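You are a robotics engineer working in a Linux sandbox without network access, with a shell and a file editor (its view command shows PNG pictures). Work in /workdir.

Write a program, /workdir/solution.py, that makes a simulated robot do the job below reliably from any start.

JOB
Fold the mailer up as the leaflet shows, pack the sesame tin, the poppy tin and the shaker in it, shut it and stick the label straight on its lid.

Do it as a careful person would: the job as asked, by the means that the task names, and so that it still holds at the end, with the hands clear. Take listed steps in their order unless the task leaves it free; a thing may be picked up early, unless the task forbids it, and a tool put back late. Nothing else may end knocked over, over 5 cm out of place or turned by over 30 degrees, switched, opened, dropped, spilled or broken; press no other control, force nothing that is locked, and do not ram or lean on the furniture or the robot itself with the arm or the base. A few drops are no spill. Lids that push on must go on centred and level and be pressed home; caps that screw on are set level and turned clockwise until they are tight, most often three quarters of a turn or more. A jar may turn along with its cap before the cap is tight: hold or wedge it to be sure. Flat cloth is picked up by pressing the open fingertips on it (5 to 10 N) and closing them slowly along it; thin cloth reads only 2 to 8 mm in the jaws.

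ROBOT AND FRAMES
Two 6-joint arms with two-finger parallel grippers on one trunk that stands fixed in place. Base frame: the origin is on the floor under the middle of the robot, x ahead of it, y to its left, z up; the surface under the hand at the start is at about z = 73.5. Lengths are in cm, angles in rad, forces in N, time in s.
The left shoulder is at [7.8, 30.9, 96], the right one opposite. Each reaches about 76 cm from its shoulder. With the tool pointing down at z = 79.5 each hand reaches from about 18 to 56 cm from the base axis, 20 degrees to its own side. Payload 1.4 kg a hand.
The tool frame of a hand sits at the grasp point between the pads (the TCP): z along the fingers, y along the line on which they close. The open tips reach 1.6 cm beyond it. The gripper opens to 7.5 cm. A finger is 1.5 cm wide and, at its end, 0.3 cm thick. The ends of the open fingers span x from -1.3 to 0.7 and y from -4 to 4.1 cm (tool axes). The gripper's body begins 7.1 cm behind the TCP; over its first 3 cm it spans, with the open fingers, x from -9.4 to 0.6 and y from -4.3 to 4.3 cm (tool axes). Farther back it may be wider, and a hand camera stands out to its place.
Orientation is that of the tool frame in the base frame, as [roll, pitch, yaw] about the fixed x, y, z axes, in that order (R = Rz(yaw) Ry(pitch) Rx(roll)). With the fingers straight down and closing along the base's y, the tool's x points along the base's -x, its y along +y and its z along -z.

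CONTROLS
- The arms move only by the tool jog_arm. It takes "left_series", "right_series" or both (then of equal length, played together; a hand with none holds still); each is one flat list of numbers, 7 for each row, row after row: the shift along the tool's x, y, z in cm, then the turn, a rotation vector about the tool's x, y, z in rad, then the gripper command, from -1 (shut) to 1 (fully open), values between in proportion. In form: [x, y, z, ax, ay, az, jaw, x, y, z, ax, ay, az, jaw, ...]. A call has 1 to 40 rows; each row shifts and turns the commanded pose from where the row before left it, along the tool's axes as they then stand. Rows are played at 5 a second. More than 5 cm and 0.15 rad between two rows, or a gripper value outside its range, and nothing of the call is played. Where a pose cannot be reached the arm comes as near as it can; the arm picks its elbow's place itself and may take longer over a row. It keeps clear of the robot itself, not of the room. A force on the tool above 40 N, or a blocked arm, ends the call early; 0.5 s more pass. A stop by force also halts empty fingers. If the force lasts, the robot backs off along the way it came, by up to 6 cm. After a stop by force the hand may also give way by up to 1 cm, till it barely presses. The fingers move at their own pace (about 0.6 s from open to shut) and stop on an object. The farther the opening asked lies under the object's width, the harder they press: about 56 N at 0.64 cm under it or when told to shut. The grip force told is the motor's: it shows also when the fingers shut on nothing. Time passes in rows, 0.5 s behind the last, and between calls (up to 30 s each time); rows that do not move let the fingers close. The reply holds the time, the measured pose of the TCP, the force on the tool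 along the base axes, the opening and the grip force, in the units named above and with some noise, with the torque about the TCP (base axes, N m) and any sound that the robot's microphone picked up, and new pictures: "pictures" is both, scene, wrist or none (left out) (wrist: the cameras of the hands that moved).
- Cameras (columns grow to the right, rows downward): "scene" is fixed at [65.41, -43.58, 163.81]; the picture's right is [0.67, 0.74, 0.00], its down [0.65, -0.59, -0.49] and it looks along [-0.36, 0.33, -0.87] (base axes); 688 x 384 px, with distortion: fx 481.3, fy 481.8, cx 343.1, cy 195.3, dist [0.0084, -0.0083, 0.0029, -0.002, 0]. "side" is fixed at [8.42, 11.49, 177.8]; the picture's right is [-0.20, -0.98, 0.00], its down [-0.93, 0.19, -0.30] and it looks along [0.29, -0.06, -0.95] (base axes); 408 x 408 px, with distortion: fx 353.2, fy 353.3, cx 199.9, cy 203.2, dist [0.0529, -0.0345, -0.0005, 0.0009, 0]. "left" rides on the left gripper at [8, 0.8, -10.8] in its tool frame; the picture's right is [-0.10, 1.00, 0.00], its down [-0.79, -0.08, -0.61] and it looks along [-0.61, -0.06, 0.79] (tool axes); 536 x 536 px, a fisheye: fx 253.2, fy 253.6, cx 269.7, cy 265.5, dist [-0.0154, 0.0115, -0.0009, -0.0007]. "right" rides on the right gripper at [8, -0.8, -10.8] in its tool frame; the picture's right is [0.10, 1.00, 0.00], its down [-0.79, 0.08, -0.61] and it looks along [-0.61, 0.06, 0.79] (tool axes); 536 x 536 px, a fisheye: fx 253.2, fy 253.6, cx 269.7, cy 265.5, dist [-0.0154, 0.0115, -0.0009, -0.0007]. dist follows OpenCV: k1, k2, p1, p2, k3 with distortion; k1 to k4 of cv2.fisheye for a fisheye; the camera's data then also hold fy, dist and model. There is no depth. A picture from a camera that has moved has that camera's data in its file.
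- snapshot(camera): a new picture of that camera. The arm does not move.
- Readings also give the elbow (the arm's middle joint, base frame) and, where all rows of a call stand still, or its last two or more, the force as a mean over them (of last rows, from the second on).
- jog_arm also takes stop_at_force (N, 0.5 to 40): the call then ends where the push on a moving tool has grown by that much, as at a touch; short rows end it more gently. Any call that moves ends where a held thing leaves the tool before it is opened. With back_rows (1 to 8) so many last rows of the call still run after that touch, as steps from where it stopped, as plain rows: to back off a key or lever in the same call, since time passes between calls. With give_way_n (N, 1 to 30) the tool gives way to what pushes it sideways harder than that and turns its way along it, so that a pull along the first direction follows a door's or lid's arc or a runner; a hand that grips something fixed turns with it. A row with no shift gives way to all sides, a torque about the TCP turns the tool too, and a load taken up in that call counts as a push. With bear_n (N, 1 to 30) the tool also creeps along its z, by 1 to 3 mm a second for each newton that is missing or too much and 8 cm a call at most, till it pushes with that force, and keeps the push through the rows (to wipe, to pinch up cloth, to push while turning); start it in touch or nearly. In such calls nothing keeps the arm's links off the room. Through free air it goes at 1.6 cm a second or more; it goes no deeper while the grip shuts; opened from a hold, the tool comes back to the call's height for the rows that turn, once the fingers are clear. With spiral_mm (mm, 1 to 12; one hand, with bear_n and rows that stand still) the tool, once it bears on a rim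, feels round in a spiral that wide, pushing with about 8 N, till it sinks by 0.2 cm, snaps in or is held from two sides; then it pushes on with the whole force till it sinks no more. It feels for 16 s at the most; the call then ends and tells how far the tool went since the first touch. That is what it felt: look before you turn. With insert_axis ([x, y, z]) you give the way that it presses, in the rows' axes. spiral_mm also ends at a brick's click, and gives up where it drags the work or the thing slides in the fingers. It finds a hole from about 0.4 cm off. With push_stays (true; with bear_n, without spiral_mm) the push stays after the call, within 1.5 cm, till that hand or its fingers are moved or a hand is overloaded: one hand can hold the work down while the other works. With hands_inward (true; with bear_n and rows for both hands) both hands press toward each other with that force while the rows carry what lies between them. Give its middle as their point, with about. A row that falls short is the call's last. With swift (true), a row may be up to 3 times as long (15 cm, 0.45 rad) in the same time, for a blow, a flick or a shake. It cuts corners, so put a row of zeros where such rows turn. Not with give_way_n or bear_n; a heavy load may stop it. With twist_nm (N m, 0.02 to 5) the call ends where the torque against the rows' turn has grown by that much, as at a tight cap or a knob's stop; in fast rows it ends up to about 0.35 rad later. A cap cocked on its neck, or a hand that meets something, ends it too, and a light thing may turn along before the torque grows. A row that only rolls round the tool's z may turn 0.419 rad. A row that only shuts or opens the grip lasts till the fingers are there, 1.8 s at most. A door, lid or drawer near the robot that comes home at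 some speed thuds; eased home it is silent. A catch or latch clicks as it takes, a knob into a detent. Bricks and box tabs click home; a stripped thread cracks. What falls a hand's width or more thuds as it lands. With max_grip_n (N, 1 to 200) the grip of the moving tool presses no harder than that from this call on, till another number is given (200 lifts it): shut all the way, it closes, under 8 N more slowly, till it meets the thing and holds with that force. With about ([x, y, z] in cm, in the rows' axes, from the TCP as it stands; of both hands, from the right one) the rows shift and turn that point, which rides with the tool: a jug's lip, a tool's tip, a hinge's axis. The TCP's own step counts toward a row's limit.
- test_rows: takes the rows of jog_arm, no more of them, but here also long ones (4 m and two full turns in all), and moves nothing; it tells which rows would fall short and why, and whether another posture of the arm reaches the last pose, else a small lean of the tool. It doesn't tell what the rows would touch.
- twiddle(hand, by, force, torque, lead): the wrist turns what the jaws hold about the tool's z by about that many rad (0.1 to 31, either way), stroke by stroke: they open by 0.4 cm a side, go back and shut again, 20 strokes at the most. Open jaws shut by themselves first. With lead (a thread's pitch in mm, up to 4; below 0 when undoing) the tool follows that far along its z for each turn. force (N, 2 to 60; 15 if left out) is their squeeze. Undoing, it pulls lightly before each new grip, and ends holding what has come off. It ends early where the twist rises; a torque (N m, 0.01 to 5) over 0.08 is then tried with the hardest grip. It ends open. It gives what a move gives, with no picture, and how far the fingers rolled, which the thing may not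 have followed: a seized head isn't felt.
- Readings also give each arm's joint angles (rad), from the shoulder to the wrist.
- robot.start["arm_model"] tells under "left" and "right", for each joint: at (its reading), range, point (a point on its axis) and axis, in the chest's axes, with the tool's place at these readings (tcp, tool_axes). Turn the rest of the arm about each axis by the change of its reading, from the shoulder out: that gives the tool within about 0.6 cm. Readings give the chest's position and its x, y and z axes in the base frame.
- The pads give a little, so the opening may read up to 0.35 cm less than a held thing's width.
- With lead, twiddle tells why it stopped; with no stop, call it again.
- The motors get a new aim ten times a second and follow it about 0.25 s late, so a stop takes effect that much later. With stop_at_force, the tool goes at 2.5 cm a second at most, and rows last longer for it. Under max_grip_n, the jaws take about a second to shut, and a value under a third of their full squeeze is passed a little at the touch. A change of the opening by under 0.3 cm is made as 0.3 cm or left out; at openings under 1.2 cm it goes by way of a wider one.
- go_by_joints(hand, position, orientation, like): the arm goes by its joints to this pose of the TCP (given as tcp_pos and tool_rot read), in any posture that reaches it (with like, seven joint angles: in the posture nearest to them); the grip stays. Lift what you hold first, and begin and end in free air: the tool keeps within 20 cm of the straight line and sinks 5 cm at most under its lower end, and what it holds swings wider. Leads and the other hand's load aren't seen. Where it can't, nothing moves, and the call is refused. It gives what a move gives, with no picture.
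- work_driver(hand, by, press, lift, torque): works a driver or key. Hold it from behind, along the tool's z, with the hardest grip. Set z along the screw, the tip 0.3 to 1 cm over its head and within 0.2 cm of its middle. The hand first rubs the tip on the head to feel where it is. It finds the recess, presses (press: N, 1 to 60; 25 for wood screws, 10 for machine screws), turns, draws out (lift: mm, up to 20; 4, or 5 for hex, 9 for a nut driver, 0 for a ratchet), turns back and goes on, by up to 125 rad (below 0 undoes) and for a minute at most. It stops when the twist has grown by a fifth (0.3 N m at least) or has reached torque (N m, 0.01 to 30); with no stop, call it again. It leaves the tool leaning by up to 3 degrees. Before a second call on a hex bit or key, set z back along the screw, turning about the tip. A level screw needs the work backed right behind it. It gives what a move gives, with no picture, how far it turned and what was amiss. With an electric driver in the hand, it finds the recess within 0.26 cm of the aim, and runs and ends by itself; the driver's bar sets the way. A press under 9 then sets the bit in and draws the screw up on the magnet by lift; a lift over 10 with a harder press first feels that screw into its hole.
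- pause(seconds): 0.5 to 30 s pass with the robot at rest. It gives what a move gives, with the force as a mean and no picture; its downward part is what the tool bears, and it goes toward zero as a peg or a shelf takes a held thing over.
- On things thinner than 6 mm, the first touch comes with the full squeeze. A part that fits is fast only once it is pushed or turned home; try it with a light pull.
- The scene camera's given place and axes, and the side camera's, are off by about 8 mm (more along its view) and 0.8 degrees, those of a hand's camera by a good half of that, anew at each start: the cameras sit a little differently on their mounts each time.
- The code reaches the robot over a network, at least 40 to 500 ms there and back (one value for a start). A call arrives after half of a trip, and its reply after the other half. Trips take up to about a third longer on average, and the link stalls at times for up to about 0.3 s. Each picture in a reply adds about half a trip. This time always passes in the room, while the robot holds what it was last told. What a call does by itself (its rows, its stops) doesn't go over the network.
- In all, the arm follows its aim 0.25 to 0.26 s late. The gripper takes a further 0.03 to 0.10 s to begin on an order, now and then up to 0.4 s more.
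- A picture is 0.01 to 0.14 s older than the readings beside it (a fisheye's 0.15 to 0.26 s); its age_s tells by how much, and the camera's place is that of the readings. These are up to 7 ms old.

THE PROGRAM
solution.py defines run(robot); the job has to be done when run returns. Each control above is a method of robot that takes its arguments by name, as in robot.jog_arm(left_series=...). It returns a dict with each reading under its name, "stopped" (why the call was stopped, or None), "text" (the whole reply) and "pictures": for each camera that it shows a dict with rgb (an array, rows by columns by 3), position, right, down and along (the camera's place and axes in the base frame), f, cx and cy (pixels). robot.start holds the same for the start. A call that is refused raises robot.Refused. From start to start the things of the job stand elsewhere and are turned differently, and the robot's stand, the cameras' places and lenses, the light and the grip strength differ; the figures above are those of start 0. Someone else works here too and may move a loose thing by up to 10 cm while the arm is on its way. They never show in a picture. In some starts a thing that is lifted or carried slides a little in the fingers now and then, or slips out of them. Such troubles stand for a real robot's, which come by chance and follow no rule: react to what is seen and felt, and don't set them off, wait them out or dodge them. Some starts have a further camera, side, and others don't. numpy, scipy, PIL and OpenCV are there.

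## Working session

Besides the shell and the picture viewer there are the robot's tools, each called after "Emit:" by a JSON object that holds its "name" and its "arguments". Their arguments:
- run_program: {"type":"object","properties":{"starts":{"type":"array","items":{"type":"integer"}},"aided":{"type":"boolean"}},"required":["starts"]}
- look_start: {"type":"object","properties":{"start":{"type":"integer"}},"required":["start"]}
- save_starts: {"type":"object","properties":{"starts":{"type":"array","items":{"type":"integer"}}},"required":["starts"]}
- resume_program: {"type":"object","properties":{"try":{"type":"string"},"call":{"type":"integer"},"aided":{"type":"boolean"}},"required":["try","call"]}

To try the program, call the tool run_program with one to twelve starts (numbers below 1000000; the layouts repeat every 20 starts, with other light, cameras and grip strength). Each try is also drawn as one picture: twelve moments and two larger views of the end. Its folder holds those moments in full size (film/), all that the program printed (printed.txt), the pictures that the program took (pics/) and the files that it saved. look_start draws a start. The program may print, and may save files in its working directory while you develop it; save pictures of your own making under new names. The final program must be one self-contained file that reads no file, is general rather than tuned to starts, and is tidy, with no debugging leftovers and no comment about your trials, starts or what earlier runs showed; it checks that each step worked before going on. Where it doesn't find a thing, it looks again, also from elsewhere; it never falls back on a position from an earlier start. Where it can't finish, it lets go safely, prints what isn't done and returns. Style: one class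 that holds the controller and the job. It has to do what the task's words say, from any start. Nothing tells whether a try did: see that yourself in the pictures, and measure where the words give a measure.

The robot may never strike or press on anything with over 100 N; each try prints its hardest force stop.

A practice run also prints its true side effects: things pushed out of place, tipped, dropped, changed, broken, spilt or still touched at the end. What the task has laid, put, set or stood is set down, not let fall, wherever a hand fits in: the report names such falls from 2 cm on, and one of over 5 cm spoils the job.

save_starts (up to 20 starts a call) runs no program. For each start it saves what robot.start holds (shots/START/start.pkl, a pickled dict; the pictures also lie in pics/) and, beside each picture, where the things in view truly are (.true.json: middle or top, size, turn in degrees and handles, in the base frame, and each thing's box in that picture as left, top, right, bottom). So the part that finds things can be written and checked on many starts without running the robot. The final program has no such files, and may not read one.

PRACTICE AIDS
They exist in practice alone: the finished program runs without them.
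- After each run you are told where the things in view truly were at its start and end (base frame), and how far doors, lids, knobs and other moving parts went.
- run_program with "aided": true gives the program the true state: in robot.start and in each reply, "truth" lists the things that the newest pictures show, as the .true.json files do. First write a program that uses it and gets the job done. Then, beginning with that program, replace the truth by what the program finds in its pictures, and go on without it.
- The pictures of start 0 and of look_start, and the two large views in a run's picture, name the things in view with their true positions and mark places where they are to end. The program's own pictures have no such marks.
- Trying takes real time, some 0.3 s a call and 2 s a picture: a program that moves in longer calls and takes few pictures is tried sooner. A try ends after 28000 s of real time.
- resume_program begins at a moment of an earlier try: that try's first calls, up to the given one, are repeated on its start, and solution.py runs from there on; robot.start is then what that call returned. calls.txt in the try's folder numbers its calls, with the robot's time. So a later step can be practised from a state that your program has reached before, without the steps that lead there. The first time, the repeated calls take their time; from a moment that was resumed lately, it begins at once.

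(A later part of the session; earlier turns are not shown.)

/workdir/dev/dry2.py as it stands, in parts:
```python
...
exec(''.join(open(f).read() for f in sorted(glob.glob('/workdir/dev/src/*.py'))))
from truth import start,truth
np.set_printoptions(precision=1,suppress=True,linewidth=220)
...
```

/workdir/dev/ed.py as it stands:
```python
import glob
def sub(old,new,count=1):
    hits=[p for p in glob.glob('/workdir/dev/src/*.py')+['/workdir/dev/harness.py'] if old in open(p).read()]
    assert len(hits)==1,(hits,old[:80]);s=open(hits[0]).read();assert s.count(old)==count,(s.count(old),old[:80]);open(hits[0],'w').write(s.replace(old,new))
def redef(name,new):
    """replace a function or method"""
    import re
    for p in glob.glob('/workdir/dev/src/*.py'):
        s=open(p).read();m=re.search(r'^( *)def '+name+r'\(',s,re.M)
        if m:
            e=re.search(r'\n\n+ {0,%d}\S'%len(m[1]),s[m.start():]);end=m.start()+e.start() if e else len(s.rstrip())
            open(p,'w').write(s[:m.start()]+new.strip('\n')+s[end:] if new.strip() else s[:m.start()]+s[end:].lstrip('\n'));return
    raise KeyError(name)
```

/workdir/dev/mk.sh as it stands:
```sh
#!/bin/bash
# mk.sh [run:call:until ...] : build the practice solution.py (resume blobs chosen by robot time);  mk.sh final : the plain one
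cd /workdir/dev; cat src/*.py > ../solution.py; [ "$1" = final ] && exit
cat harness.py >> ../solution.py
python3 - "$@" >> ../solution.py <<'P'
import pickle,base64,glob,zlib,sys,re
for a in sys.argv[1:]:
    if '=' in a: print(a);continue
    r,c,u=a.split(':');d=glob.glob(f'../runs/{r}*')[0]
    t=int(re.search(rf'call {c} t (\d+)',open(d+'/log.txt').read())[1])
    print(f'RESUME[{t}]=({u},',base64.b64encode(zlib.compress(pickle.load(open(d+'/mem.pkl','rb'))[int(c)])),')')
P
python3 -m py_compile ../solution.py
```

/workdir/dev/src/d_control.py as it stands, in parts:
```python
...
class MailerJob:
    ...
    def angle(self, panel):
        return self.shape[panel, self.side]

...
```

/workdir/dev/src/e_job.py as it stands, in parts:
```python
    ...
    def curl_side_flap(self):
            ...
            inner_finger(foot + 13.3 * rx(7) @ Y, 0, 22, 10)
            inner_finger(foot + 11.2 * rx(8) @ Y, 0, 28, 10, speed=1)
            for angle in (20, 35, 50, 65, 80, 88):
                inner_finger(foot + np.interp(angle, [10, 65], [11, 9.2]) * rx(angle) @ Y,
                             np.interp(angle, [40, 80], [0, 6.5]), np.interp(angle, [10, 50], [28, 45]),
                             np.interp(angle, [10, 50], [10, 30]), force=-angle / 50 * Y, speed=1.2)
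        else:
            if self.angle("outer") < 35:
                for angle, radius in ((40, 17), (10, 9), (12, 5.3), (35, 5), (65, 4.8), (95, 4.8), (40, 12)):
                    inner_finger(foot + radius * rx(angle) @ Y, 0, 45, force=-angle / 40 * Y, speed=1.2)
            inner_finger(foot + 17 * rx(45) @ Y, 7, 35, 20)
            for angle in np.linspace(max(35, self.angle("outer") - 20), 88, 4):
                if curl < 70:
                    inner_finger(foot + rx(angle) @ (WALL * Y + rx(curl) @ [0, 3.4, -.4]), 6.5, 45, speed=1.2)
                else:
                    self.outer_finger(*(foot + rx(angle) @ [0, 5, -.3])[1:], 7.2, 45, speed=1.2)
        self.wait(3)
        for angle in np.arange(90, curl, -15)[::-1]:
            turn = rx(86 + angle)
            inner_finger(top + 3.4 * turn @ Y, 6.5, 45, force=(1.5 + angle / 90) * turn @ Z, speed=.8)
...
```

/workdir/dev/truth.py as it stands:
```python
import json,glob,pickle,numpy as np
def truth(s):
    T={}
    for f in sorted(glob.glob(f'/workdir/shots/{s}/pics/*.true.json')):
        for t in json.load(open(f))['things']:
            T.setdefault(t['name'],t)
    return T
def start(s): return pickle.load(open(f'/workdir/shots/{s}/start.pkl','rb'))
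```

```bash
cd /workdir/dev; cat > p.py <<'E'
from ed import *
sub('(65, 4.8), (95, 4.8), (40, 12))','(60, 5), (82, 5), (40, 12))')
sub('0, 45, force=-angle / 40 * Y, speed=1.2)','0, 45, force=-angle / 50 * Y, speed=1.2)')
sub('max(35, self.angle("outer") - 20)','max(30, self.angle("outer") - 20)')
E
python3 p.py; sed -i 's/^from truth import start,truth/from truth import start,truth\nlabel_reach=lambda *a:7.2/' dry2.py; OMP_NUM_THREADS=1 LIM=0.25 timeout 570 python3 dry2.py > dry2.out 2>&1; cut -c1-260 dry2.out; sed -n 46,56p dry2.py | cut -c1-330
```

```text
0 calls 151 t 602 cpu 55 
1 calls 156 t 619 cpu 72 
2 calls 153 t 613 cpu 60  | find things lF:-0.4 | clear table lF:-0.4 | fold left back ear lF:-0.4
3 calls 150 t 595 cpu 53 
4 calls 149 t 601 cpu 62  | shut lid HH:0.2
5 calls 150 t 593 cpu 53 
7 calls 150 t 597 cpu 54 
6 calls 150 t 592 cpu 56 
8 calls 150 t 591 cpu 39 
9 calls 151 t 598 cpu 44 
10 calls 151 t 602 cpu 35  | find things lF:-0.6 lL:-0.3 | clear table lF:-0.6 lL:-0.3 | fold left back ear lF:-0.6 lL:-0.3
11 calls 160 t 635 cpu 50 
12 calls 151 t 597 cpu 29  | find things lF:-0.2 | clear table lF:-0.2 | fold left back ear lF:-0.2
13 calls 153 t 605 cpu 31 
14 calls 155 t 612 cpu 32 
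15 calls 150 t 593 cpu 29 
16 calls 153 t 611 cpu 29 
17 calls 144 t 582 cpu 29 
18 calls 151 t 598 cpu 28  | find things lF:-0.6 | clear table lF:-0.6 | fold left back ear lF:-0.6
19 calls 148 t 594 cpu 57  | find things lL:-0.6 | clear table lL:-0.6 | fold left back ear lL:-0.6
    for what,step in d.steps():
        d.rows=[];d.card=[];d.notes=[];step();d.play()
        if not d.rows: continue
        sp,B=d.margins(SimpleNamespace(rows=d.rows,card=[rim_points(d.shape)] if 'find' in what else d.card))
        hh=(np.linalg.norm(B[1][0][:,:,None]-B[2][0][:,None],axis=-1)-B[1][1][:,None]-B[2][1]).min()
        w=[f'{k}:{v:.1f}' for k,v in zip('lJ lT rJ rT cF cL lF lL rF rL HH'.split(),[*sp,hh]) if v<LIM]
        if w or verbose: out.append(' '.join([what.replace(' the ',' ').replace(' a ',' '),*(d.notes if verbose else []),*w]))
    print(n,f'calls {d.n} t {d.t:.0f} cpu {time.time()-t0:.0f}',('\n  ' if verbose else ' | ').join(['']+out),flush=True)
LIM=float(os.environ.get('LIM',1))
if __name__=='__main__':
    from multiprocessing import Pool
```

```bash
cd /workdir/dev; sed -i "s/'lJ lT rJ rT cF/'lJ lT rJ rT lE rE cF/" dry2.py; cp -r src src_082; ./mk.sh
```

```text
(no output)
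```

Emit:
{"name": "run_program", "arguments": {"starts": [156,157,158,159,160,162,163,164,165,166,170,171], "aided": true}}

```text
start 156: the program ran to its end; ended at 759 s after 159 calls; force stops 0; side effects: none; picture: runs/082_start156/film.png
truly, at the start (base frame, cm): mailer middle [28.3, -1.7, 73.6], turned -89.0 degrees; sesame tin middle [66.3, 25.1, 74.7], turned -146.0 degrees; mailer inside top [28.7, -1.7, 73.8], turned -89.0 degrees; poppy tin middle [54.9, 18.0, 74.7], turned -46.0 degrees; shaker middle [45.6, 27.9, 75.2], turned 151.0 degrees; label middle [48.2, -29.9, 81.0], turned -102.0 degrees; mailer right outer wall middle [28.6, -15.4, 73.6], turned to 0.0 degrees (shut 90.0, open 0.0); mailer right back ear middle [37.0, -14.5, 73.6], turned to 0.0 degrees (shut 90.0, open 0.0); mailer back wall middle [36.8, -1.5, 73.6], turned to -0.0 degrees (shut 90.0, open 0.0); mailer right wall top middle [28.7, -18.7, 73.6], turned to 0.0 degrees (shut 90.0, open 0.0); mailer left inner wall middle [27.8, 18.5, 73.6], turned to 0.0 degrees (shut 90.0, open 0.0); mailer left wall top middle [27.9, 15.3, 73.6], turned to 0.0 degrees (shut 90.0, open 0.0); mailer left back ear middle [36.4, 11.5, 73.6], turned to 0.0 degrees (shut 90.0, open 0.0); mailer right inner wall middle [28.8, -21.9, 73.6], turned to 0.0 degrees (shut 90.0, open 0.0); mailer right front ear middle [20.2, -14.9, 73.6], turned to -0.0 degrees (shut 90.0, open 0.0); mailer right lid wing middle [45.6, -13.1, 73.6], turned to 0.0 degrees (shut 90.0, open 0.0)
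truly, at the end (base frame, cm): mailer middle [44.2, 5.2, 73.6], turned -64.0 degrees; sesame tin middle [47.9, 0.2, 75.0], turned 154.0 degrees; mailer inside top [44.6, 5.3, 73.8], turned -64.0 degrees; poppy tin middle [45.1, 6.6, 75.0], turned -96.0 degrees; shaker middle [42.1, 11.1, 75.5], turned 87.0 degrees; label middle [45.4, 3.1, 79.4], turned -64.0 degrees; mailer left wall top middle [39.6, 14.6, 79.5], turned to 82.5 degrees (shut 90.0, open 0.0); mailer left back ear middle [42.4, 16.0, 76.4], turned to 89.5 degrees (shut 90.0, open 0.0); mailer right front ear middle [45.9, -5.7, 76.4], turned to 89.7 degrees (shut 90.0, open 0.0); mailer left outer wall middle [39.4, 14.9, 76.6], turned to 89.6 degrees (shut 90.0, open 0.0); mailer right wall top middle [48.8, -4.3, 79.5], turned to 82.5 degrees (shut 90.0, open 0.0); mailer left inner wall middle [39.7, 14.3, 76.7], turned to 96.7 degrees (shut 90.0, open 0.0); mailer left lid wing middle [40.2, 13.5, 77.1], turned to 101.6 degrees (shut 90.0, open 0.0); mailer left front ear middle [36.7, 13.2, 76.4], turned to 89.5 degrees (shut 90.0, open 0.0); mailer right outer wall middle [49.0, -4.6, 76.6], turned to 89.6 degrees (shut 90.0, open 0.0); mailer right inner wall middle [48.7, -4.0, 76.7], turned to 96.7 degrees (shut 90.0, open 0.0)
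truly, parts that move: mailer right outer wall turns from 90 (shut) to 0 (open) degrees: 0 at the start, -0.1 to 90.1 on the way, 89.6 at the end; mailer right back ear turns from 90 (shut) to 0 (open) degrees: 0 at the start, 0 to 91.5 on the way, 89.5 at the end; mailer back wall turns from 90 (shut) to 0 (open) degrees: -0 at the start, -0 to 91.3 on the way, 91 at the end; mailer right wall top turns from 90 (shut) to 0 (open) degrees: 0 at the start, 0 to 92.4 on the way, 82.5 at the end; mailer left inner wall turns from 90 (shut) to 0 (open) degrees: 0 at the start, 0 to 110.1 on the way, 96.7 at the end; mailer left wall top turns from 90 (shut) to 0 (open) degrees: 0 at the start, 0 to 83.8 on the way, 82.5 at the end; mailer left back ear turns from 90 (shut) to 0 (open) degrees: 0 at the start, 0 to 95.2 on the way, 89.5 at the end; mailer right inner wall turns from 90 (shut) to 0 (open) degrees: 0 at the start, 0 to 111 on the way, 96.7 at the end

start 157: the program ran to its end; ended at 775 s after 150 calls; force stops 0; side effects: none; picture: runs/082_start157/film.png
truly, at the start (base frame, cm): mailer middle [35.2, 12.8, 73.6], turned -79.0 degrees; sesame tin middle [66.7, 27.2, 74.7], turned -76.0 degrees; mailer inside top [35.6, 12.8, 73.8], turned -79.0 degrees; poppy tin middle [70.3, 38.1, 74.7], turned 177.0 degrees; shaker middle [47.2, 46.8, 75.2], turned 51.0 degrees; label middle [56.1, -16.1, 81.0], turned -64.0 degrees; mailer right front ear middle [29.5, -1.6, 73.6], turned to -0.0 degrees (shut 90.0, open 0.0); mailer right outer wall middle [37.9, -0.7, 73.6], turned to 0.0 degrees (shut 90.0, open 0.0); mailer front wall middle [26.8, 11.1, 73.6], turned to 0.0 degrees (shut 90.0, open 0.0); mailer right wall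 top middle [38.6, -3.9, 73.6], turned to 0.0 degrees (shut 90.0, open 0.0); mailer left wall top middle [31.8, 29.4, 73.6], turned to 0.0 degrees (shut 90.0, open 0.0); mailer left inner wall middle [31.2, 32.5, 73.6], turned to 0.0 degrees (shut 90.0, open 0.0); mailer right inner wall middle [39.2, -7.0, 73.6], turned to 0.0 degrees (shut 90.0, open 0.0); mailer left outer wall middle [32.5, 26.2, 73.6], turned to 0.0 degrees (shut 90.0, open 0.0); mailer left front ear middle [24.4, 23.8, 73.6], turned to -0.0 degrees (shut 90.0, open 0.0); mailer left back ear middle [40.9, 27.1, 73.6], turned to 0.0 degrees (shut 90.0, open 0.0)
truly, at the end (base frame, cm): mailer middle [44.3, 5.4, 73.6], turned -63.0 degrees; sesame tin middle [47.6, 0.6, 75.0], turned -138.0 degrees; poppy tin middle [45.1, 6.3, 75.0], turned 105.0 degrees; shaker middle [42.1, 10.7, 75.5], turned -39.0 degrees; label middle [45.3, 3.8, 79.4], turned -63.0 degrees; mailer left wall top middle [39.5, 14.8, 79.5], turned to 81.9 degrees (shut 90.0, open 0.0); mailer left back ear middle [42.3, 16.2, 76.4], turned to 89.5 degrees (shut 90.0, open 0.0); mailer left outer wall middle [39.4, 15.1, 76.6], turned to 89.6 degrees (shut 90.0, open 0.0); mailer right front ear middle [46.2, -5.4, 76.4], turned to 89.7 degrees (shut 90.0, open 0.0); mailer right wall top middle [49.0, -4.0, 79.5], turned to 83.5 degrees (shut 90.0, open 0.0); mailer left inner wall middle [39.7, 14.5, 76.7], turned to 97.3 degrees (shut 90.0, open 0.0); mailer left lid wing middle [40.2, 13.7, 77.1], turned to 103.1 degrees (shut 90.0, open 0.0); mailer left front ear middle [36.7, 13.3, 76.4], turned to 89.7 degrees (shut 90.0, open 0.0); mailer right outer wall middle [49.2, -4.3, 76.6], turned to 89.6 degrees (shut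 90.0, open 0.0); mailer right inner wall middle [48.9, -3.6, 76.7], turned to 95.7 degrees (shut 90.0, open 0.0); mailer right lid wing middle [48.5, -2.9, 77.1], turned to 100.5 degrees (shut 90.0, open 0.0)
truly, parts that move: mailer right front ear turns from 90 (shut) to 0 (open) degrees: -0 at the start, -37.5 to 172.1 on the way, 89.7 at the end; mailer right outer wall turns from 90 (shut) to 0 (open) degrees: 0 at the start, 0 to 90 on the way, 89.6 at the end; mailer front wall turns from 90 (shut) to 0 (open) degrees: 0 at the start, 0 to 151.4 on the way, 89.3 at the end; mailer right wall top turns from 90 (shut) to 0 (open) degrees: 0 at the start, 0 to 87.3 on the way, 83.5 at the end; mailer left wall top turns from 90 (shut) to 0 (open) degrees: 0 at the start, 0 to 90.4 on the way, 81.9 at the end; mailer left inner wall turns from 90 (shut) to 0 (open) degrees: 0 at the start, 0 to 111.5 on the way, 97.3 at the end; mailer right inner wall turns from 90 (shut) to 0 (open) degrees: 0 at the start, 0 to 110.5 on the way, 95.7 at the end; mailer left outer wall turns from 90 (shut) to 0 (open) degrees: 0 at the start, 0 to 90.2 on the way, 89.6 at the end

start 158: the program ran to its end; ended at 734 s after 156 calls; force stops 1, the hardest at 40 N; side effects: none; picture: runs/082_start158/film.png
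truly, at the start (base frame, cm): mailer middle [31.3, -11.3, 73.6], turned -85.0 degrees; sesame tin middle [52.9, 13.5, 74.7], turned 140.0 degrees; mailer inside top [31.7, -11.2, 73.8], turned -85.0 degrees; poppy tin middle [29.3, 16.6, 74.7], turned -83.0 degrees; shaker middle [42.8, 26.6, 75.2], turned -108.0 degrees; label middle [41.1, -33.5, 81.0], turned -127.0 degrees; mailer left inner wall middle [29.6, 8.8, 73.6], turned to 0.0 degrees (shut 90.0, open 0.0); mailer left wall top middle [29.9, 5.7, 73.6], turned to 0.0 degrees (shut 90.0, open 0.0); mailer back wall middle [39.8, -10.5, 73.6], turned to -0.0 degrees (shut 90.0, open 0.0); mailer right back ear middle [40.7, -23.5, 73.6], turned to 0.0 degrees (shut 90.0, open 0.0); mailer left outer wall middle [30.1, 2.5, 73.6], turned to 0.0 degrees (shut 90.0, open 0.0); mailer right outer wall middle [32.4, -25.0, 73.6], turned to 0.0 degrees (shut 90.0, open 0.0); mailer left back ear middle [38.6, 2.4, 73.6], turned to 0.0 degrees (shut 90.0, open 0.0); mailer right wall top middle [32.7, -28.2, 73.6], turned to 0.0 degrees (shut 90.0, open 0.0); mailer lid middle [48.2, -9.8, 73.6], turned to -0.0 degrees (shut 90.0, open 0.0); mailer front wall middle [22.8, -12.0, 73.6], turned to 0.0 degrees (shut 90.0, open 0.0)
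truly, at the end (base frame, cm): mailer middle [44.2, 5.4, 73.6], turned -63.0 degrees; sesame tin middle [48.2, 0.3, 75.0], turned 96.0 degrees; mailer inside top [44.6, 5.5, 73.8], turned -63.0 degrees; poppy tin middle [45.2, 6.0, 75.0], turned -117.0 degrees; shaker middle [41.8, 10.7, 75.5], turned -164.0 degrees; label middle [45.0, 3.5, 79.4], turned -62.0 degrees; mailer left wall top middle [39.4, 14.7, 79.5], turned to 83.0 degrees (shut 90.0, open 0.0); mailer left back ear middle [42.2, 16.1, 76.4], turned to 89.5 degrees (shut 90.0, open 0.0); mailer right front ear middle [46.1, -5.5, 76.4], turned to 89.5 degrees (shut 90.0, open 0.0); mailer left outer wall middle [39.3, 15.0, 76.6], turned to 89.6 degrees (shut 90.0, open 0.0); mailer right wall top middle [49.0, -4.0, 79.5], turned to 83.7 degrees (shut 90.0, open 0.0); mailer left inner wall middle [39.6, 14.4, 76.7], turned to 96.3 degrees (shut 90.0, open 0.0); mailer left lid wing middle [40.1, 13.6, 77.1], turned to 103.1 degrees (shut 90.0, open 0.0); mailer left front ear middle [36.6, 13.3, 76.4], turned to 89.7 degrees (shut 90.0, open 0.0); mailer right outer wall middle [49.1, -4.3, 76.6], turned to 89.6 degrees (shut 90.0, open 0.0); mailer right lid wing middle [48.5, -3.1, 77.1], turned to 96.7 degrees (shut 90.0, open 0.0)
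truly, parts that move: mailer left inner wall turns from 90 (shut) to 0 (open) degrees: 0 at the start, 0 to 109.6 on the way, 96.3 at the end; mailer left wall top turns from 90 (shut) to 0 (open) degrees: 0 at the start, 0 to 83.2 on the way, 83 at the end; mailer back wall turns from 90 (shut) to 0 (open) degrees: -0 at the start, -0 to 92.4 on the way, 91.1 at the end; mailer right back ear turns from 90 (shut) to 0 (open) degrees: 0 at the start, 0 to 91.1 on the way, 89.5 at the end; mailer left outer wall turns from 90 (shut) to 0 (open) degrees: 0 at the start, 0 to 90.3 on the way, 89.6 at the end; mailer right outer wall turns from 90 (shut) to 0 (open) degrees: 0 at the start, 0 to 90.4 on the way, 89.6 at the end; mailer left back ear turns from 90 (shut) to 0 (open) degrees: 0 at the start, 0 to 94 on the way, 89.5 at the end; mailer right wall top turns from 90 (shut) to 0 (open) degrees: 0 at the start, 0 to 86.6 on the way, 83.7 at the end

start 159: the program ran to its end; ended at 842 s after 161 calls; force stops 0; side effects: none; picture: runs/082_start159/film.png
truly, at the start (base frame, cm): mailer middle [37.5, 8.9, 73.6], turned -76.0 degrees; sesame tin middle [49.0, 44.3, 74.7], turned 37.0 degrees; mailer inside top [37.9, 9.0, 73.8], turned -76.0 degrees; poppy tin middle [44.7, 33.3, 74.7], turned 7.0 degrees; shaker middle [63.6, 32.8, 75.2], turned 37.0 degrees; label middle [52.0, -17.6, 81.0], turned -80.0 degrees; mailer left inner wall middle [32.6, 28.5, 73.6], turned to 0.0 degrees (shut 90.0, open 0.0); mailer left wall top middle [33.4, 25.4, 73.6], turned to 0.0 degrees (shut 90.0, open 0.0); mailer left outer wall middle [34.2, 22.2, 73.6], turned to 0.0 degrees (shut 90.0, open 0.0); mailer left back ear middle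 [42.5, 23.5, 73.6], turned to 0.0 degrees (shut 90.0, open 0.0); mailer left front ear middle [26.2, 19.4, 73.6], turned to -0.0 degrees (shut 90.0, open 0.0); mailer left lid wing middle [51.1, 24.5, 73.6], turned to 0.0 degrees (shut 90.0, open 0.0); label feeder middle [55.7, -16.9, 77.2], turned -80.0 degrees; mailer back wall middle [45.8, 11.0, 73.6], turned to -0.0 degrees (shut 90.0, open 0.0); mailer front wall middle [29.2, 6.8, 73.6], turned to 0.0 degrees (shut 90.0, open 0.0); mailer right inner wall middle [42.4, -10.7, 73.6], turned to 0.0 degrees (shut 90.0, open 0.0)
truly, at the end (base frame, cm): mailer middle [44.6, 7.2, 73.6], turned -64.0 degrees; sesame tin middle [48.6, 2.1, 75.0], turned -45.0 degrees; mailer inside top [45.0, 7.4, 73.8], turned -64.0 degrees; poppy tin middle [45.5, 7.9, 75.0], turned -63.0 degrees; shaker middle [42.4, 12.5, 75.5], turned -30.0 degrees; label middle [45.9, 5.4, 79.4], turned -63.0 degrees; mailer left wall top middle [40.0, 16.6, 79.5], turned to 82.9 degrees (shut 90.0, open 0.0); mailer left back ear middle [42.7, 18.0, 76.4], turned to 89.5 degrees (shut 90.0, open 0.0); mailer right wall top middle [49.3, -2.2, 79.5], turned to 83.3 degrees (shut 90.0, open 0.0); mailer right front ear middle [46.4, -3.6, 76.4], turned to 89.6 degrees (shut 90.0, open 0.0); mailer left outer wall middle [39.8, 16.9, 76.6], turned to 89.6 degrees (shut 90.0, open 0.0); mailer left inner wall middle [40.1, 16.3, 76.7], turned to 96.4 degrees (shut 90.0, open 0.0); mailer left lid wing middle [40.6, 15.5, 77.1], turned to 103.2 degrees (shut 90.0, open 0.0); mailer right outer wall middle [49.4, -2.5, 76.6], turned to 89.6 degrees (shut 90.0, open 0.0); mailer right lid wing middle [48.9, -1.3, 77.1], turned to 96.7 degrees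 (shut 90.0, open 0.0); mailer right inner wall middle [49.1, -1.9, 76.7], turned to 95.9 degrees (shut 90.0, open 0.0)
truly, parts that move: mailer left inner wall turns from 90 (shut) to 0 (open) degrees: 0 at the start, 0 to 109.8 on the way, 96.4 at the end; mailer left wall top turns from 90 (shut) to 0 (open) degrees: 0 at the start, 0 to 83.2 on the way, 82.9 at the end; mailer left outer wall turns from 90 (shut) to 0 (open) degrees: 0 at the start, -1 to 90.2 on the way, 89.6 at the end; mailer left back ear turns from 90 (shut) to 0 (open) degrees: 0 at the start, 0 to 91.1 on the way, 89.5 at the end; mailer left front ear turns from 90 (shut) to 0 (open) degrees: -0 at the start, -37.3 to 172.1 on the way, 89.7 at the end; mailer left lid wing turns from 90 (shut) to 0 (open) degrees: 0 at the start, 0 to 172 on the way, 103.2 at the end; mailer back wall turns from 90 (shut) to 0 (open) degrees: -0 at the start, -0 to 91.3 on the way, 91.1 at the end; mailer front wall turns from 90 (shut) to 0 (open) degrees: 0 at the start, 0 to 151.4 on the way, 89.3 at the end

start 160: the program ran to its end; ended at 845 s after 156 calls; force stops 0; side effects: none; picture: runs/082_start160/film.png
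truly, at the start (base frame, cm): mailer middle [27.8, -11.0, 73.6], turned -102.0 degrees; sesame tin middle [54.9, 8.4, 74.7], turned 28.0 degrees; mailer inside top [28.2, -11.1, 73.8], turned -102.0 degrees; poppy tin middle [47.6, 31.8, 74.7], turned 169.0 degrees; shaker middle [45.6, 5.2, 75.2], turned -57.0 degrees; label middle [36.1, -40.3, 81.0], turned -63.0 degrees; mailer back wall middle [36.2, -12.8, 73.6], turned to -0.0 degrees (shut 90.0, open 0.0); mailer right outer wall middle [25.0, -24.5, 73.6], turned to 0.0 degrees (shut 90.0, open 0.0); mailer right back ear middle [33.4, -25.5, 73.6], turned to 0.0 degrees (shut 90.0, open 0.0); mailer right wall top middle [24.3, -27.7, 73.6], turned to 0.0 degrees (shut 90.0, open 0.0); mailer front wall middle [19.5, -9.3, 73.6], turned to 0.0 degrees (shut 90.0, open 0.0); mailer right front ear middle [16.9, -22.0, 73.6], turned to -0.0 degrees (shut 90.0, open 0.0); mailer right inner wall middle [23.7, -30.8, 73.6], turned to 0.0 degrees (shut 90.0, open 0.0); mailer lid middle [44.4, -14.5, 73.6], turned to -0.0 degrees (shut 90.0, open 0.0); mailer right lid wing middle [42.1, -26.1, 73.6], turned to 0.0 degrees (shut 90.0, open 0.0); mailer left outer wall middle [30.6, 2.4, 73.6], turned to 0.0 degrees (shut 90.0, open 0.0)
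truly, at the end (base frame, cm): mailer middle [44.6, 5.4, 73.6], turned -63.0 degrees; sesame tin middle [48.4, 0.9, 75.0], turned -8.0 degrees; mailer inside top [45.0, 5.6, 73.8], turned -63.0 degrees; poppy tin middle [45.5, 6.3, 75.0], turned 101.0 degrees; shaker middle [42.5, 11.0, 75.5], turned -88.0 degrees; label middle [45.8, 3.5, 79.4], turned -63.0 degrees; mailer left wall top middle [39.9, 14.8, 79.5], turned to 83.0 degrees (shut 90.0, open 0.0); mailer left back ear middle [42.7, 16.2, 76.4], turned to 89.5 degrees (shut 90.0, open 0.0); mailer right front ear middle [46.6, -5.4, 76.4], turned to 89.8 degrees (shut 90.0, open 0.0); mailer right wall top middle [49.4, -4.0, 79.5], turned to 82.9 degrees (shut 90.0, open 0.0); mailer left outer wall middle [39.7, 15.1, 76.6], turned to 89.6 degrees (shut 90.0, open 0.0); mailer left inner wall middle [40.1, 14.5, 76.7], turned to 96.3 degrees (shut 90.0, open 0.0); mailer left lid wing middle [40.5, 13.7, 77.1], turned to 103.2 degrees (shut 90.0, open 0.0); mailer right outer wall middle [49.6, -4.2, 76.6], turned to 89.6 degrees (shut 90.0, open 0.0); mailer right inner wall middle [49.2, -3.6, 76.7], turned to 96.4 degrees (shut 90.0, open 0.0); mailer left front ear middle [37.1, 13.3, 76.4], turned to 89.8 degrees (shut 90.0, open 0.0)
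truly, parts that move: mailer back wall turns from 90 (shut) to 0 (open) degrees: -0 at the start, -0 to 92.4 on the way, 91 at the end; mailer right outer wall turns from 90 (shut) to 0 (open) degrees: 0 at the start, 0 to 90.4 on the way, 89.6 at the end; mailer right back ear turns from 90 (shut) to 0 (open) degrees: 0 at the start, 0 to 91.8 on the way, 89.5 at the end; mailer right wall top turns from 90 (shut) to 0 (open) degrees: 0 at the start, 0 to 92 on the way, 82.9 at the end; mailer front wall turns from 90 (shut) to 0 (open) degrees: 0 at the start, 0 to 153 on the way, 89.4 at the end; mailer right front ear turns from 90 (shut) to 0 (open) degrees: -0 at the start, -42.8 to 172.1 on the way, 89.8 at the end; mailer right inner wall turns from 90 (shut) to 0 (open) degrees: 0 at the start, -0.1 to 110.9 on the way, 96.4 at the end; mailer lid turns from 90 (shut) to 0 (open) degrees: -0 at the start, -0.5 to 91.4 on the way, 91.4 at the end

start 162: the program ran to its end; ended at 819 s after 160 calls; force stops 0; side effects: none; picture: runs/082_start162/film.png
truly, at the start (base frame, cm): mailer middle [41.0, -12.2, 73.6], turned -61.0 degrees; sesame tin middle [65.4, 16.0, 74.7], turned 112.0 degrees; mailer inside top [41.4, -12.0, 73.8], turned -61.0 degrees; poppy tin middle [49.6, 25.2, 74.7], turned -139.0 degrees; shaker middle [59.8, 31.4, 75.2], turned -37.0 degrees; label middle [39.8, -41.1, 81.0], turned -62.0 degrees; mailer front wall middle [33.6, -16.3, 73.6], turned to 0.0 degrees (shut 90.0, open 0.0); mailer right front ear middle [40.0, -27.6, 73.6], turned to -0.0 degrees (shut 90.0, open 0.0); mailer right outer wall middle [47.7, -24.2, 73.6], turned to 0.0 degrees (shut 90.0, open 0.0); mailer left front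 ear middle [27.4, -4.9, 73.6], turned to -0.0 degrees (shut 90.0, open 0.0); mailer right wall top middle [49.3, -27.1, 73.6], turned to 0.0 degrees (shut 90.0, open 0.0); mailer back wall middle [48.5, -8.1, 73.6], turned to -0.0 degrees (shut 90.0, open 0.0); mailer left outer wall middle [34.4, -0.2, 73.6], turned to 0.0 degrees (shut 90.0, open 0.0); label feeder middle [43.2, -39.3, 77.2], turned -62.0 degrees; mailer right inner wall middle [50.8, -29.9, 73.6], turned to 0.0 degrees (shut 90.0, open 0.0); mailer right back ear middle [54.7, -19.5, 73.6], turned to 0.0 degrees (shut 90.0, open 0.0)
truly, at the end (base frame, cm): mailer middle [44.3, 5.3, 73.6], turned -63.0 degrees; sesame tin middle [47.8, 0.7, 75.0], turned 62.0 degrees; mailer inside top [44.6, 5.5, 73.8], turned -63.0 degrees; poppy tin middle [45.0, 6.2, 75.0], turned 162.0 degrees; shaker middle [41.7, 10.9, 75.5], turned -100.0 degrees; label middle [45.2, 3.1, 79.4], turned -64.0 degrees; mailer left wall top middle [39.5, 14.7, 79.5], turned to 82.8 degrees (shut 90.0, open 0.0); mailer left back ear middle [42.2, 16.1, 76.4], turned to 89.5 degrees (shut 90.0, open 0.0); mailer left outer wall middle [39.3, 15.0, 76.6], turned to 89.6 degrees (shut 90.0, open 0.0); mailer left inner wall middle [39.6, 14.3, 76.7], turned to 96.5 degrees (shut 90.0, open 0.0); mailer right front ear middle [46.2, -5.5, 76.4], turned to 89.9 degrees (shut 90.0, open 0.0); mailer left lid wing middle [40.1, 13.6, 77.1], turned to 102.4 degrees (shut 90.0, open 0.0); mailer right wall top middle [49.0, -4.1, 79.5], turned to 84.6 degrees (shut 90.0, open 0.0); mailer left front ear middle [36.6, 13.2, 76.4], turned to 89.6 degrees (shut 90.0, open 0.0); mailer right outer wall middle [49.2, -4.4, 76.6],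 turned to 89.6 degrees (shut 90.0, open 0.0); mailer right inner wall middle [48.9, -3.7, 76.7], turned to 94.7 degrees (shut 90.0, open 0.0)
truly, parts that move: mailer front wall turns from 90 (shut) to 0 (open) degrees: 0 at the start, 0 to 152.2 on the way, 89.4 at the end; mailer right front ear turns from 90 (shut) to 0 (open) degrees: -0 at the start, -40.1 to 172.1 on the way, 89.9 at the end; mailer right outer wall turns from 90 (shut) to 0 (open) degrees: 0 at the start, 0 to 90.4 on the way, 89.6 at the end; mailer left front ear turns from 90 (shut) to 0 (open) degrees: -0 at the start, -40.1 to 172 on the way, 89.6 at the end; mailer right wall top turns from 90 (shut) to 0 (open) degrees: 0 at the start, 0 to 85.1 on the way, 84.6 at the end; mailer back wall turns from 90 (shut) to 0 (open) degrees: -0 at the start, -0 to 91.3 on the way, 91.1 at the end; mailer left outer wall turns from 90 (shut) to 0 (open) degrees: 0 at the start, -1.2 to 90 on the way, 89.6 at the end; mailer right inner wall turns from 90 (shut) to 0 (open) degrees: 0 at the start, -0.1 to 110.1 on the way, 94.7 at the end

start 163: the program ran to its end; ended at 818 s after 156 calls; force stops 0; side effects: none; picture: runs/082_start163/film.png
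truly, at the start (base frame, cm): mailer middle [28.7, -6.7, 73.6], turned -89.0 degrees; sesame tin middle [53.0, 17.8, 74.7], turned 170.0 degrees; mailer inside top [29.1, -6.7, 73.8], turned -89.0 degrees; poppy tin middle [34.6, 28.9, 74.7], turned 106.0 degrees; shaker middle [47.1, 31.3, 75.2], turned 161.0 degrees; label middle [49.4, -38.8, 81.0], turned -71.0 degrees; mailer back wall middle [37.3, -6.6, 73.6], turned to -0.0 degrees (shut 90.0, open 0.0); mailer right outer wall middle [29.0, -20.5, 73.6], turned to 0.0 degrees (shut 90.0, open 0.0); mailer right back ear middle [37.4, -19.5, 73.6], turned to 0.0 degrees (shut 90.0, open 0.0); mailer right wall top middle [29.1, -23.7, 73.6], turned to 0.0 degrees (shut 90.0, open 0.0); mailer front wall middle [20.2, -6.9, 73.6], turned to -0.0 degrees (shut 90.0, open 0.0); mailer right front ear middle [20.6, -19.9, 73.6], turned to -0.0 degrees (shut 90.0, open 0.0); mailer lid middle [45.6, -6.4, 73.6], turned to -0.0 degrees (shut 90.0, open 0.0); mailer right lid wing middle [46.0, -18.2, 73.6], turned to 0.0 degrees (shut 90.0, open 0.0); mailer right inner wall middle [29.1, -26.9, 73.6], turned to 0.0 degrees (shut 90.0, open 0.0); mailer left inner wall middle [28.3, 13.4, 73.6], turned to 0.0 degrees (shut 90.0, open 0.0)
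truly, at the end (base frame, cm): mailer middle [43.9, 5.2, 73.6], turned -63.0 degrees; sesame tin middle [47.6, 0.5, 75.0], turned 122.0 degrees; mailer inside top [44.3, 5.4, 73.8], turned -63.0 degrees; poppy tin middle [45.0, 6.0, 75.0], turned 45.0 degrees; label middle [45.4, 3.2, 79.4], turned -64.0 degrees; mailer left wall top middle [39.1, 14.5, 79.5], turned to 83.0 degrees (shut 90.0, open 0.0); mailer left back ear middle [41.9, 16.0, 76.4], turned to 89.5 degrees (shut 90.0, open 0.0); mailer left outer wall middle [39.0, 14.8, 76.6], turned to 89.6 degrees (shut 90.0, open 0.0); mailer right front ear middle [45.9, -5.6, 76.4], turned to 89.7 degrees (shut 90.0, open 0.0); mailer right wall top middle [48.7, -4.2, 79.5], turned to 81.5 degrees (shut 90.0, open 0.0); mailer left inner wall middle [39.3, 14.2, 76.7], turned to 96.3 degrees (shut 90.0, open 0.0); mailer left lid wing middle [39.8, 13.4, 77.1], turned to 103.2 degrees (shut 90.0, open 0.0); mailer left front ear middle [36.3, 13.1, 76.4], turned to 89.6 degrees (shut 90.0, open 0.0); mailer right outer wall middle [48.9, -4.5, 76.6], turned to 89.6 degrees (shut 90.0, open 0.0); mailer right inner wall middle [48.5, -3.8, 76.7], turned to 97.7 degrees (shut 90.0, open 0.0); mailer right back ear middle [51.5, -2.8, 76.4], turned to 89.5 degrees (shut 90.0, open 0.0)
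truly, parts that move: mailer back wall turns from 90 (shut) to 0 (open) degrees: -0 at the start, -0 to 91.3 on the way, 91 at the end; mailer right outer wall turns from 90 (shut) to 0 (open) degrees: 0 at the start, 0 to 90 on the way, 89.6 at the end; mailer right back ear turns from 90 (shut) to 0 (open) degrees: 0 at the start, 0 to 92.2 on the way, 89.5 at the end; mailer right wall top turns from 90 (shut) to 0 (open) degrees: 0 at the start, 0 to 90.7 on the way, 81.5 at the end; mailer front wall turns from 90 (shut) to 0 (open) degrees: -0 at the start, -0 to 157.6 on the way, 89.4 at the end; mailer right front ear turns from 90 (shut) to 0 (open) degrees: -0 at the start, -57.8 to 172.1 on the way, 89.7 at the end; mailer lid turns from 90 (shut) to 0 (open) degrees: -0 at the start, -0.7 to 91.4 on the way, 91.4 at the end; mailer right lid wing turns from 90 (shut) to 0 (open) degrees: 0 at the start, 0 to 172 on the way, 100.8 at the end

start 164: the program ran to its end; ended at 836 s after 172 calls; force stops 1, the hardest at 40 N; side effects: none; picture: runs/082_start164/film.png
truly, at the start (base frame, cm): mailer middle [26.8, 7.2, 73.6], turned -90.0 degrees; sesame tin middle [35.5, 43.1, 74.7], turned -73.0 degrees; mailer inside top [27.2, 7.2, 73.8], turned -90.0 degrees; poppy tin middle [33.3, 35.1, 74.7], turned 82.0 degrees; shaker middle [46.5, 34.9, 75.2], turned 67.0 degrees; label middle [34.9, -31.7, 81.0], turned -63.0 degrees; mailer right outer wall middle [26.8, -6.6, 73.6], turned to 0.0 degrees (shut 90.0, open 0.0); mailer back wall middle [35.4, 7.2, 73.6], turned to -0.0 degrees (shut 90.0, open 0.0); mailer front wall middle [18.3, 7.2, 73.6], turned to 0.0 degrees (shut 90.0, open 0.0); mailer right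 back ear middle [35.2, -5.8, 73.6], turned to 0.0 degrees (shut 90.0, open 0.0); mailer right wall top middle [26.8, -9.8, 73.6], turned to 0.0 degrees (shut 90.0, open 0.0); mailer right front ear middle [18.4, -5.8, 73.6], turned to -0.0 degrees (shut 90.0, open 0.0); mailer right inner wall middle [26.8, -13.0, 73.6], turned to 0.0 degrees (shut 90.0, open 0.0); mailer lid middle [43.8, 7.2, 73.6], turned to -0.0 degrees (shut 90.0, open 0.0); mailer right lid wing middle [43.9, -4.7, 73.6], turned to 0.0 degrees (shut 90.0, open 0.0); mailer left outer wall middle [26.9, 20.9, 73.6], turned to 0.0 degrees (shut 90.0, open 0.0)
truly, at the end (base frame, cm): mailer middle [44.2, 5.3, 73.6], turned -63.0 degrees; sesame tin middle [48.0, 0.7, 75.0], turned -158.0 degrees; poppy tin middle [45.0, 6.2, 75.0], turned -10.0 degrees; shaker middle [41.5, 11.2, 75.5], turned 0.0 degrees; label middle [45.6, 3.2, 79.4], turned -63.0 degrees; mailer left wall top middle [39.4, 14.7, 79.5], turned to 80.6 degrees (shut 90.0, open 0.0); mailer left back ear middle [42.2, 16.1, 76.4], turned to 89.5 degrees (shut 90.0, open 0.0); mailer left outer wall middle [39.3, 15.0, 76.6], turned to 89.6 degrees (shut 90.0, open 0.0); mailer right front ear middle [46.2, -5.5, 76.4], turned to 89.7 degrees (shut 90.0, open 0.0); mailer left inner wall middle [39.6, 14.4, 76.7], turned to 98.6 degrees (shut 90.0, open 0.0); mailer right wall top middle [49.0, -4.0, 79.5], turned to 83.5 degrees (shut 90.0, open 0.0); mailer left lid wing middle [40.0, 13.6, 77.1], turned to 100.7 degrees (shut 90.0, open 0.0); mailer left front ear middle [36.6, 13.2, 76.4], turned to 89.6 degrees (shut 90.0, open 0.0); mailer right outer wall middle [49.2, -4.3, 76.6], turned to 89.6 degrees (shut 90.0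, open 0.0); mailer right inner wall middle [48.9, -3.7, 76.7], turned to 95.8 degrees (shut 90.0, open 0.0); mailer right lid wing middle [48.5, -2.9, 77.1], turned to 100.2 degrees (shut 90.0, open 0.0)
truly, parts that move: mailer right outer wall turns from 90 (shut) to 0 (open) degrees: 0 at the start, 0 to 89.9 on the way, 89.6 at the end; mailer back wall turns from 90 (shut) to 0 (open) degrees: -0 at the start, -0 to 92.4 on the way, 91 at the end; mailer front wall turns from 90 (shut) to 0 (open) degrees: 0 at the start, 0 to 144.9 on the way, 89.4 at the end; mailer right back ear turns from 90 (shut) to 0 (open) degrees: 0 at the start, 0 to 91.4 on the way, 89.5 at the end; mailer right wall top turns from 90 (shut) to 0 (open) degrees: 0 at the start, 0 to 92.2 on the way, 83.5 at the end; mailer right front ear turns from 90 (shut) to 0 (open) degrees: -0 at the start, -19.1 to 172.1 on the way, 89.7 at the end; mailer right inner wall turns from 90 (shut) to 0 (open) degrees: 0 at the start, 0 to 107.9 on the way, 95.8 at the end; mailer lid turns from 90 (shut) to 0 (open) degrees: -0 at the start, -1.1 to 91.4 on the way, 91.4 at the end
While trying to fold the right back ear: stopped in row 16 (left hand): the force on the tool passed its limit at 40 N (the readings are from after the stop); the commanded pose is now the measured one
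While trying to lift the left side flap: the mailer has moved

start 165: the program ran to its end; ended at 745 s after 154 calls; force stops 0; side effects: none; picture: runs/082_start165/film.png
truly, at the start (base frame, cm): mailer middle [32.3, -1.8, 73.6], turned -77.0 degrees; sesame tin middle [45.0, 27.4, 74.7], turned -148.0 degrees; mailer inside top [32.7, -1.8, 73.8], turned -77.0 degrees; poppy tin middle [63.5, 28.3, 74.7], turned 36.0 degrees; shaker middle [34.2, 27.5, 75.2], turned 104.0 degrees; label middle [45.4, -32.3, 81.0], turned -105.0 degrees; mailer left inner wall middle [27.8, 17.8, 73.6], turned to 0.0 degrees (shut 90.0, open 0.0); mailer right outer wall middle [35.4, -15.2, 73.6], turned to 0.0 degrees (shut 90.0, open 0.0); mailer front wall middle [24.0, -3.8, 73.6], turned to 0.0 degrees (shut 90.0, open 0.0); mailer left wall top middle [28.5, 14.7, 73.6], turned to 0.0 degrees (shut 90.0, open 0.0); mailer right front ear middle [27.0, -16.4, 73.6], turned to -0.0 degrees (shut 90.0, open 0.0); mailer right wall top middle [36.1, -18.4, 73.6], turned to 0.0 degrees (shut 90.0, open 0.0); mailer back wall middle [40.7, 0.1, 73.6], turned to -0.0 degrees (shut 90.0, open 0.0); mailer right back ear middle [43.4, -12.6, 73.6], turned to 0.0 degrees (shut 90.0, open 0.0); mailer left back ear middle [37.6, 12.7, 73.6], turned to 0.0 degrees (shut 90.0, open 0.0); mailer left outer wall middle [29.2, 11.6, 73.6], turned to 0.0 degrees (shut 90.0, open 0.0)
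truly, at the end (base frame, cm): mailer middle [44.4, 5.4, 73.6], turned -63.0 degrees; sesame tin middle [48.3, 0.7, 75.0], turned 151.0 degrees; mailer inside top [44.8, 5.6, 73.8], turned -63.0 degrees; poppy tin middle [45.8, 5.7, 75.0], turned -26.0 degrees; shaker middle [42.4, 11.1, 75.5], turned 45.0 degrees; label middle [45.5, 3.6, 79.4], turned -64.0 degrees; mailer left wall top middle [39.7, 14.8, 79.5], turned to 82.9 degrees (shut 90.0, open 0.0); mailer left back ear middle [42.5, 16.2, 76.4], turned to 89.5 degrees (shut 90.0, open 0.0); mailer right front ear middle [46.3, -5.4, 76.4], turned to 89.7 degrees (shut 90.0, open 0.0); mailer right wall top middle [49.1, -4.0, 79.5], turned to 83.6 degrees (shut 90.0, open 0.0); mailer left outer wall middle [39.6, 15.1, 76.6], turned to 89.6 degrees (shut 90.0, open 0.0); mailer left inner wall middle [39.9, 14.5, 76.7], turned to 96.3 degrees (shut 90.0, open 0.0); mailer left lid wing middle [40.3, 13.7, 77.1], turned to 103.2 degrees (shut 90.0, open 0.0); mailer right outer wall middle [49.3, -4.3, 76.6], turned to 89.6 degrees (shut 90.0, open 0.0); mailer left front ear middle [36.9, 13.4, 76.4], turned to 89.7 degrees (shut 90.0, open 0.0); mailer right inner wall middle [48.9, -3.7, 76.7], turned to 95.7 degrees (shut 90.0, open 0.0)
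truly, parts that move: mailer left inner wall turns from 90 (shut) to 0 (open) degrees: 0 at the start, 0 to 110.7 on the way, 96.3 at the end; mailer right outer wall turns from 90 (shut) to 0 (open) degrees: 0 at the start, 0 to 90 on the way, 89.6 at the end; mailer front wall turns from 90 (shut) to 0 (open) degrees: 0 at the start, 0 to 154.2 on the way, 89.3 at the end; mailer left wall top turns from 90 (shut) to 0 (open) degrees: 0 at the start, 0 to 84 on the way, 82.9 at the end; mailer right front ear turns from 90 (shut) to 0 (open) degrees: -0 at the start, -47.3 to 172.1 on the way, 89.7 at the end; mailer right wall top turns from 90 (shut) to 0 (open) degrees: 0 at the start, 0 to 92.6 on the way, 83.6 at the end; mailer back wall turns from 90 (shut) to 0 (open) degrees: -0 at the start, -0 to 91.3 on the way, 91.1 at the end; mailer right back ear turns from 90 (shut) to 0 (open) degrees: 0 at the start, 0 to 92 on the way, 89.5 at the end

start 166: the program ran to its end; ended at 776 s after 159 calls; force stops 0; side effects: none; picture: runs/082_start166/film.png
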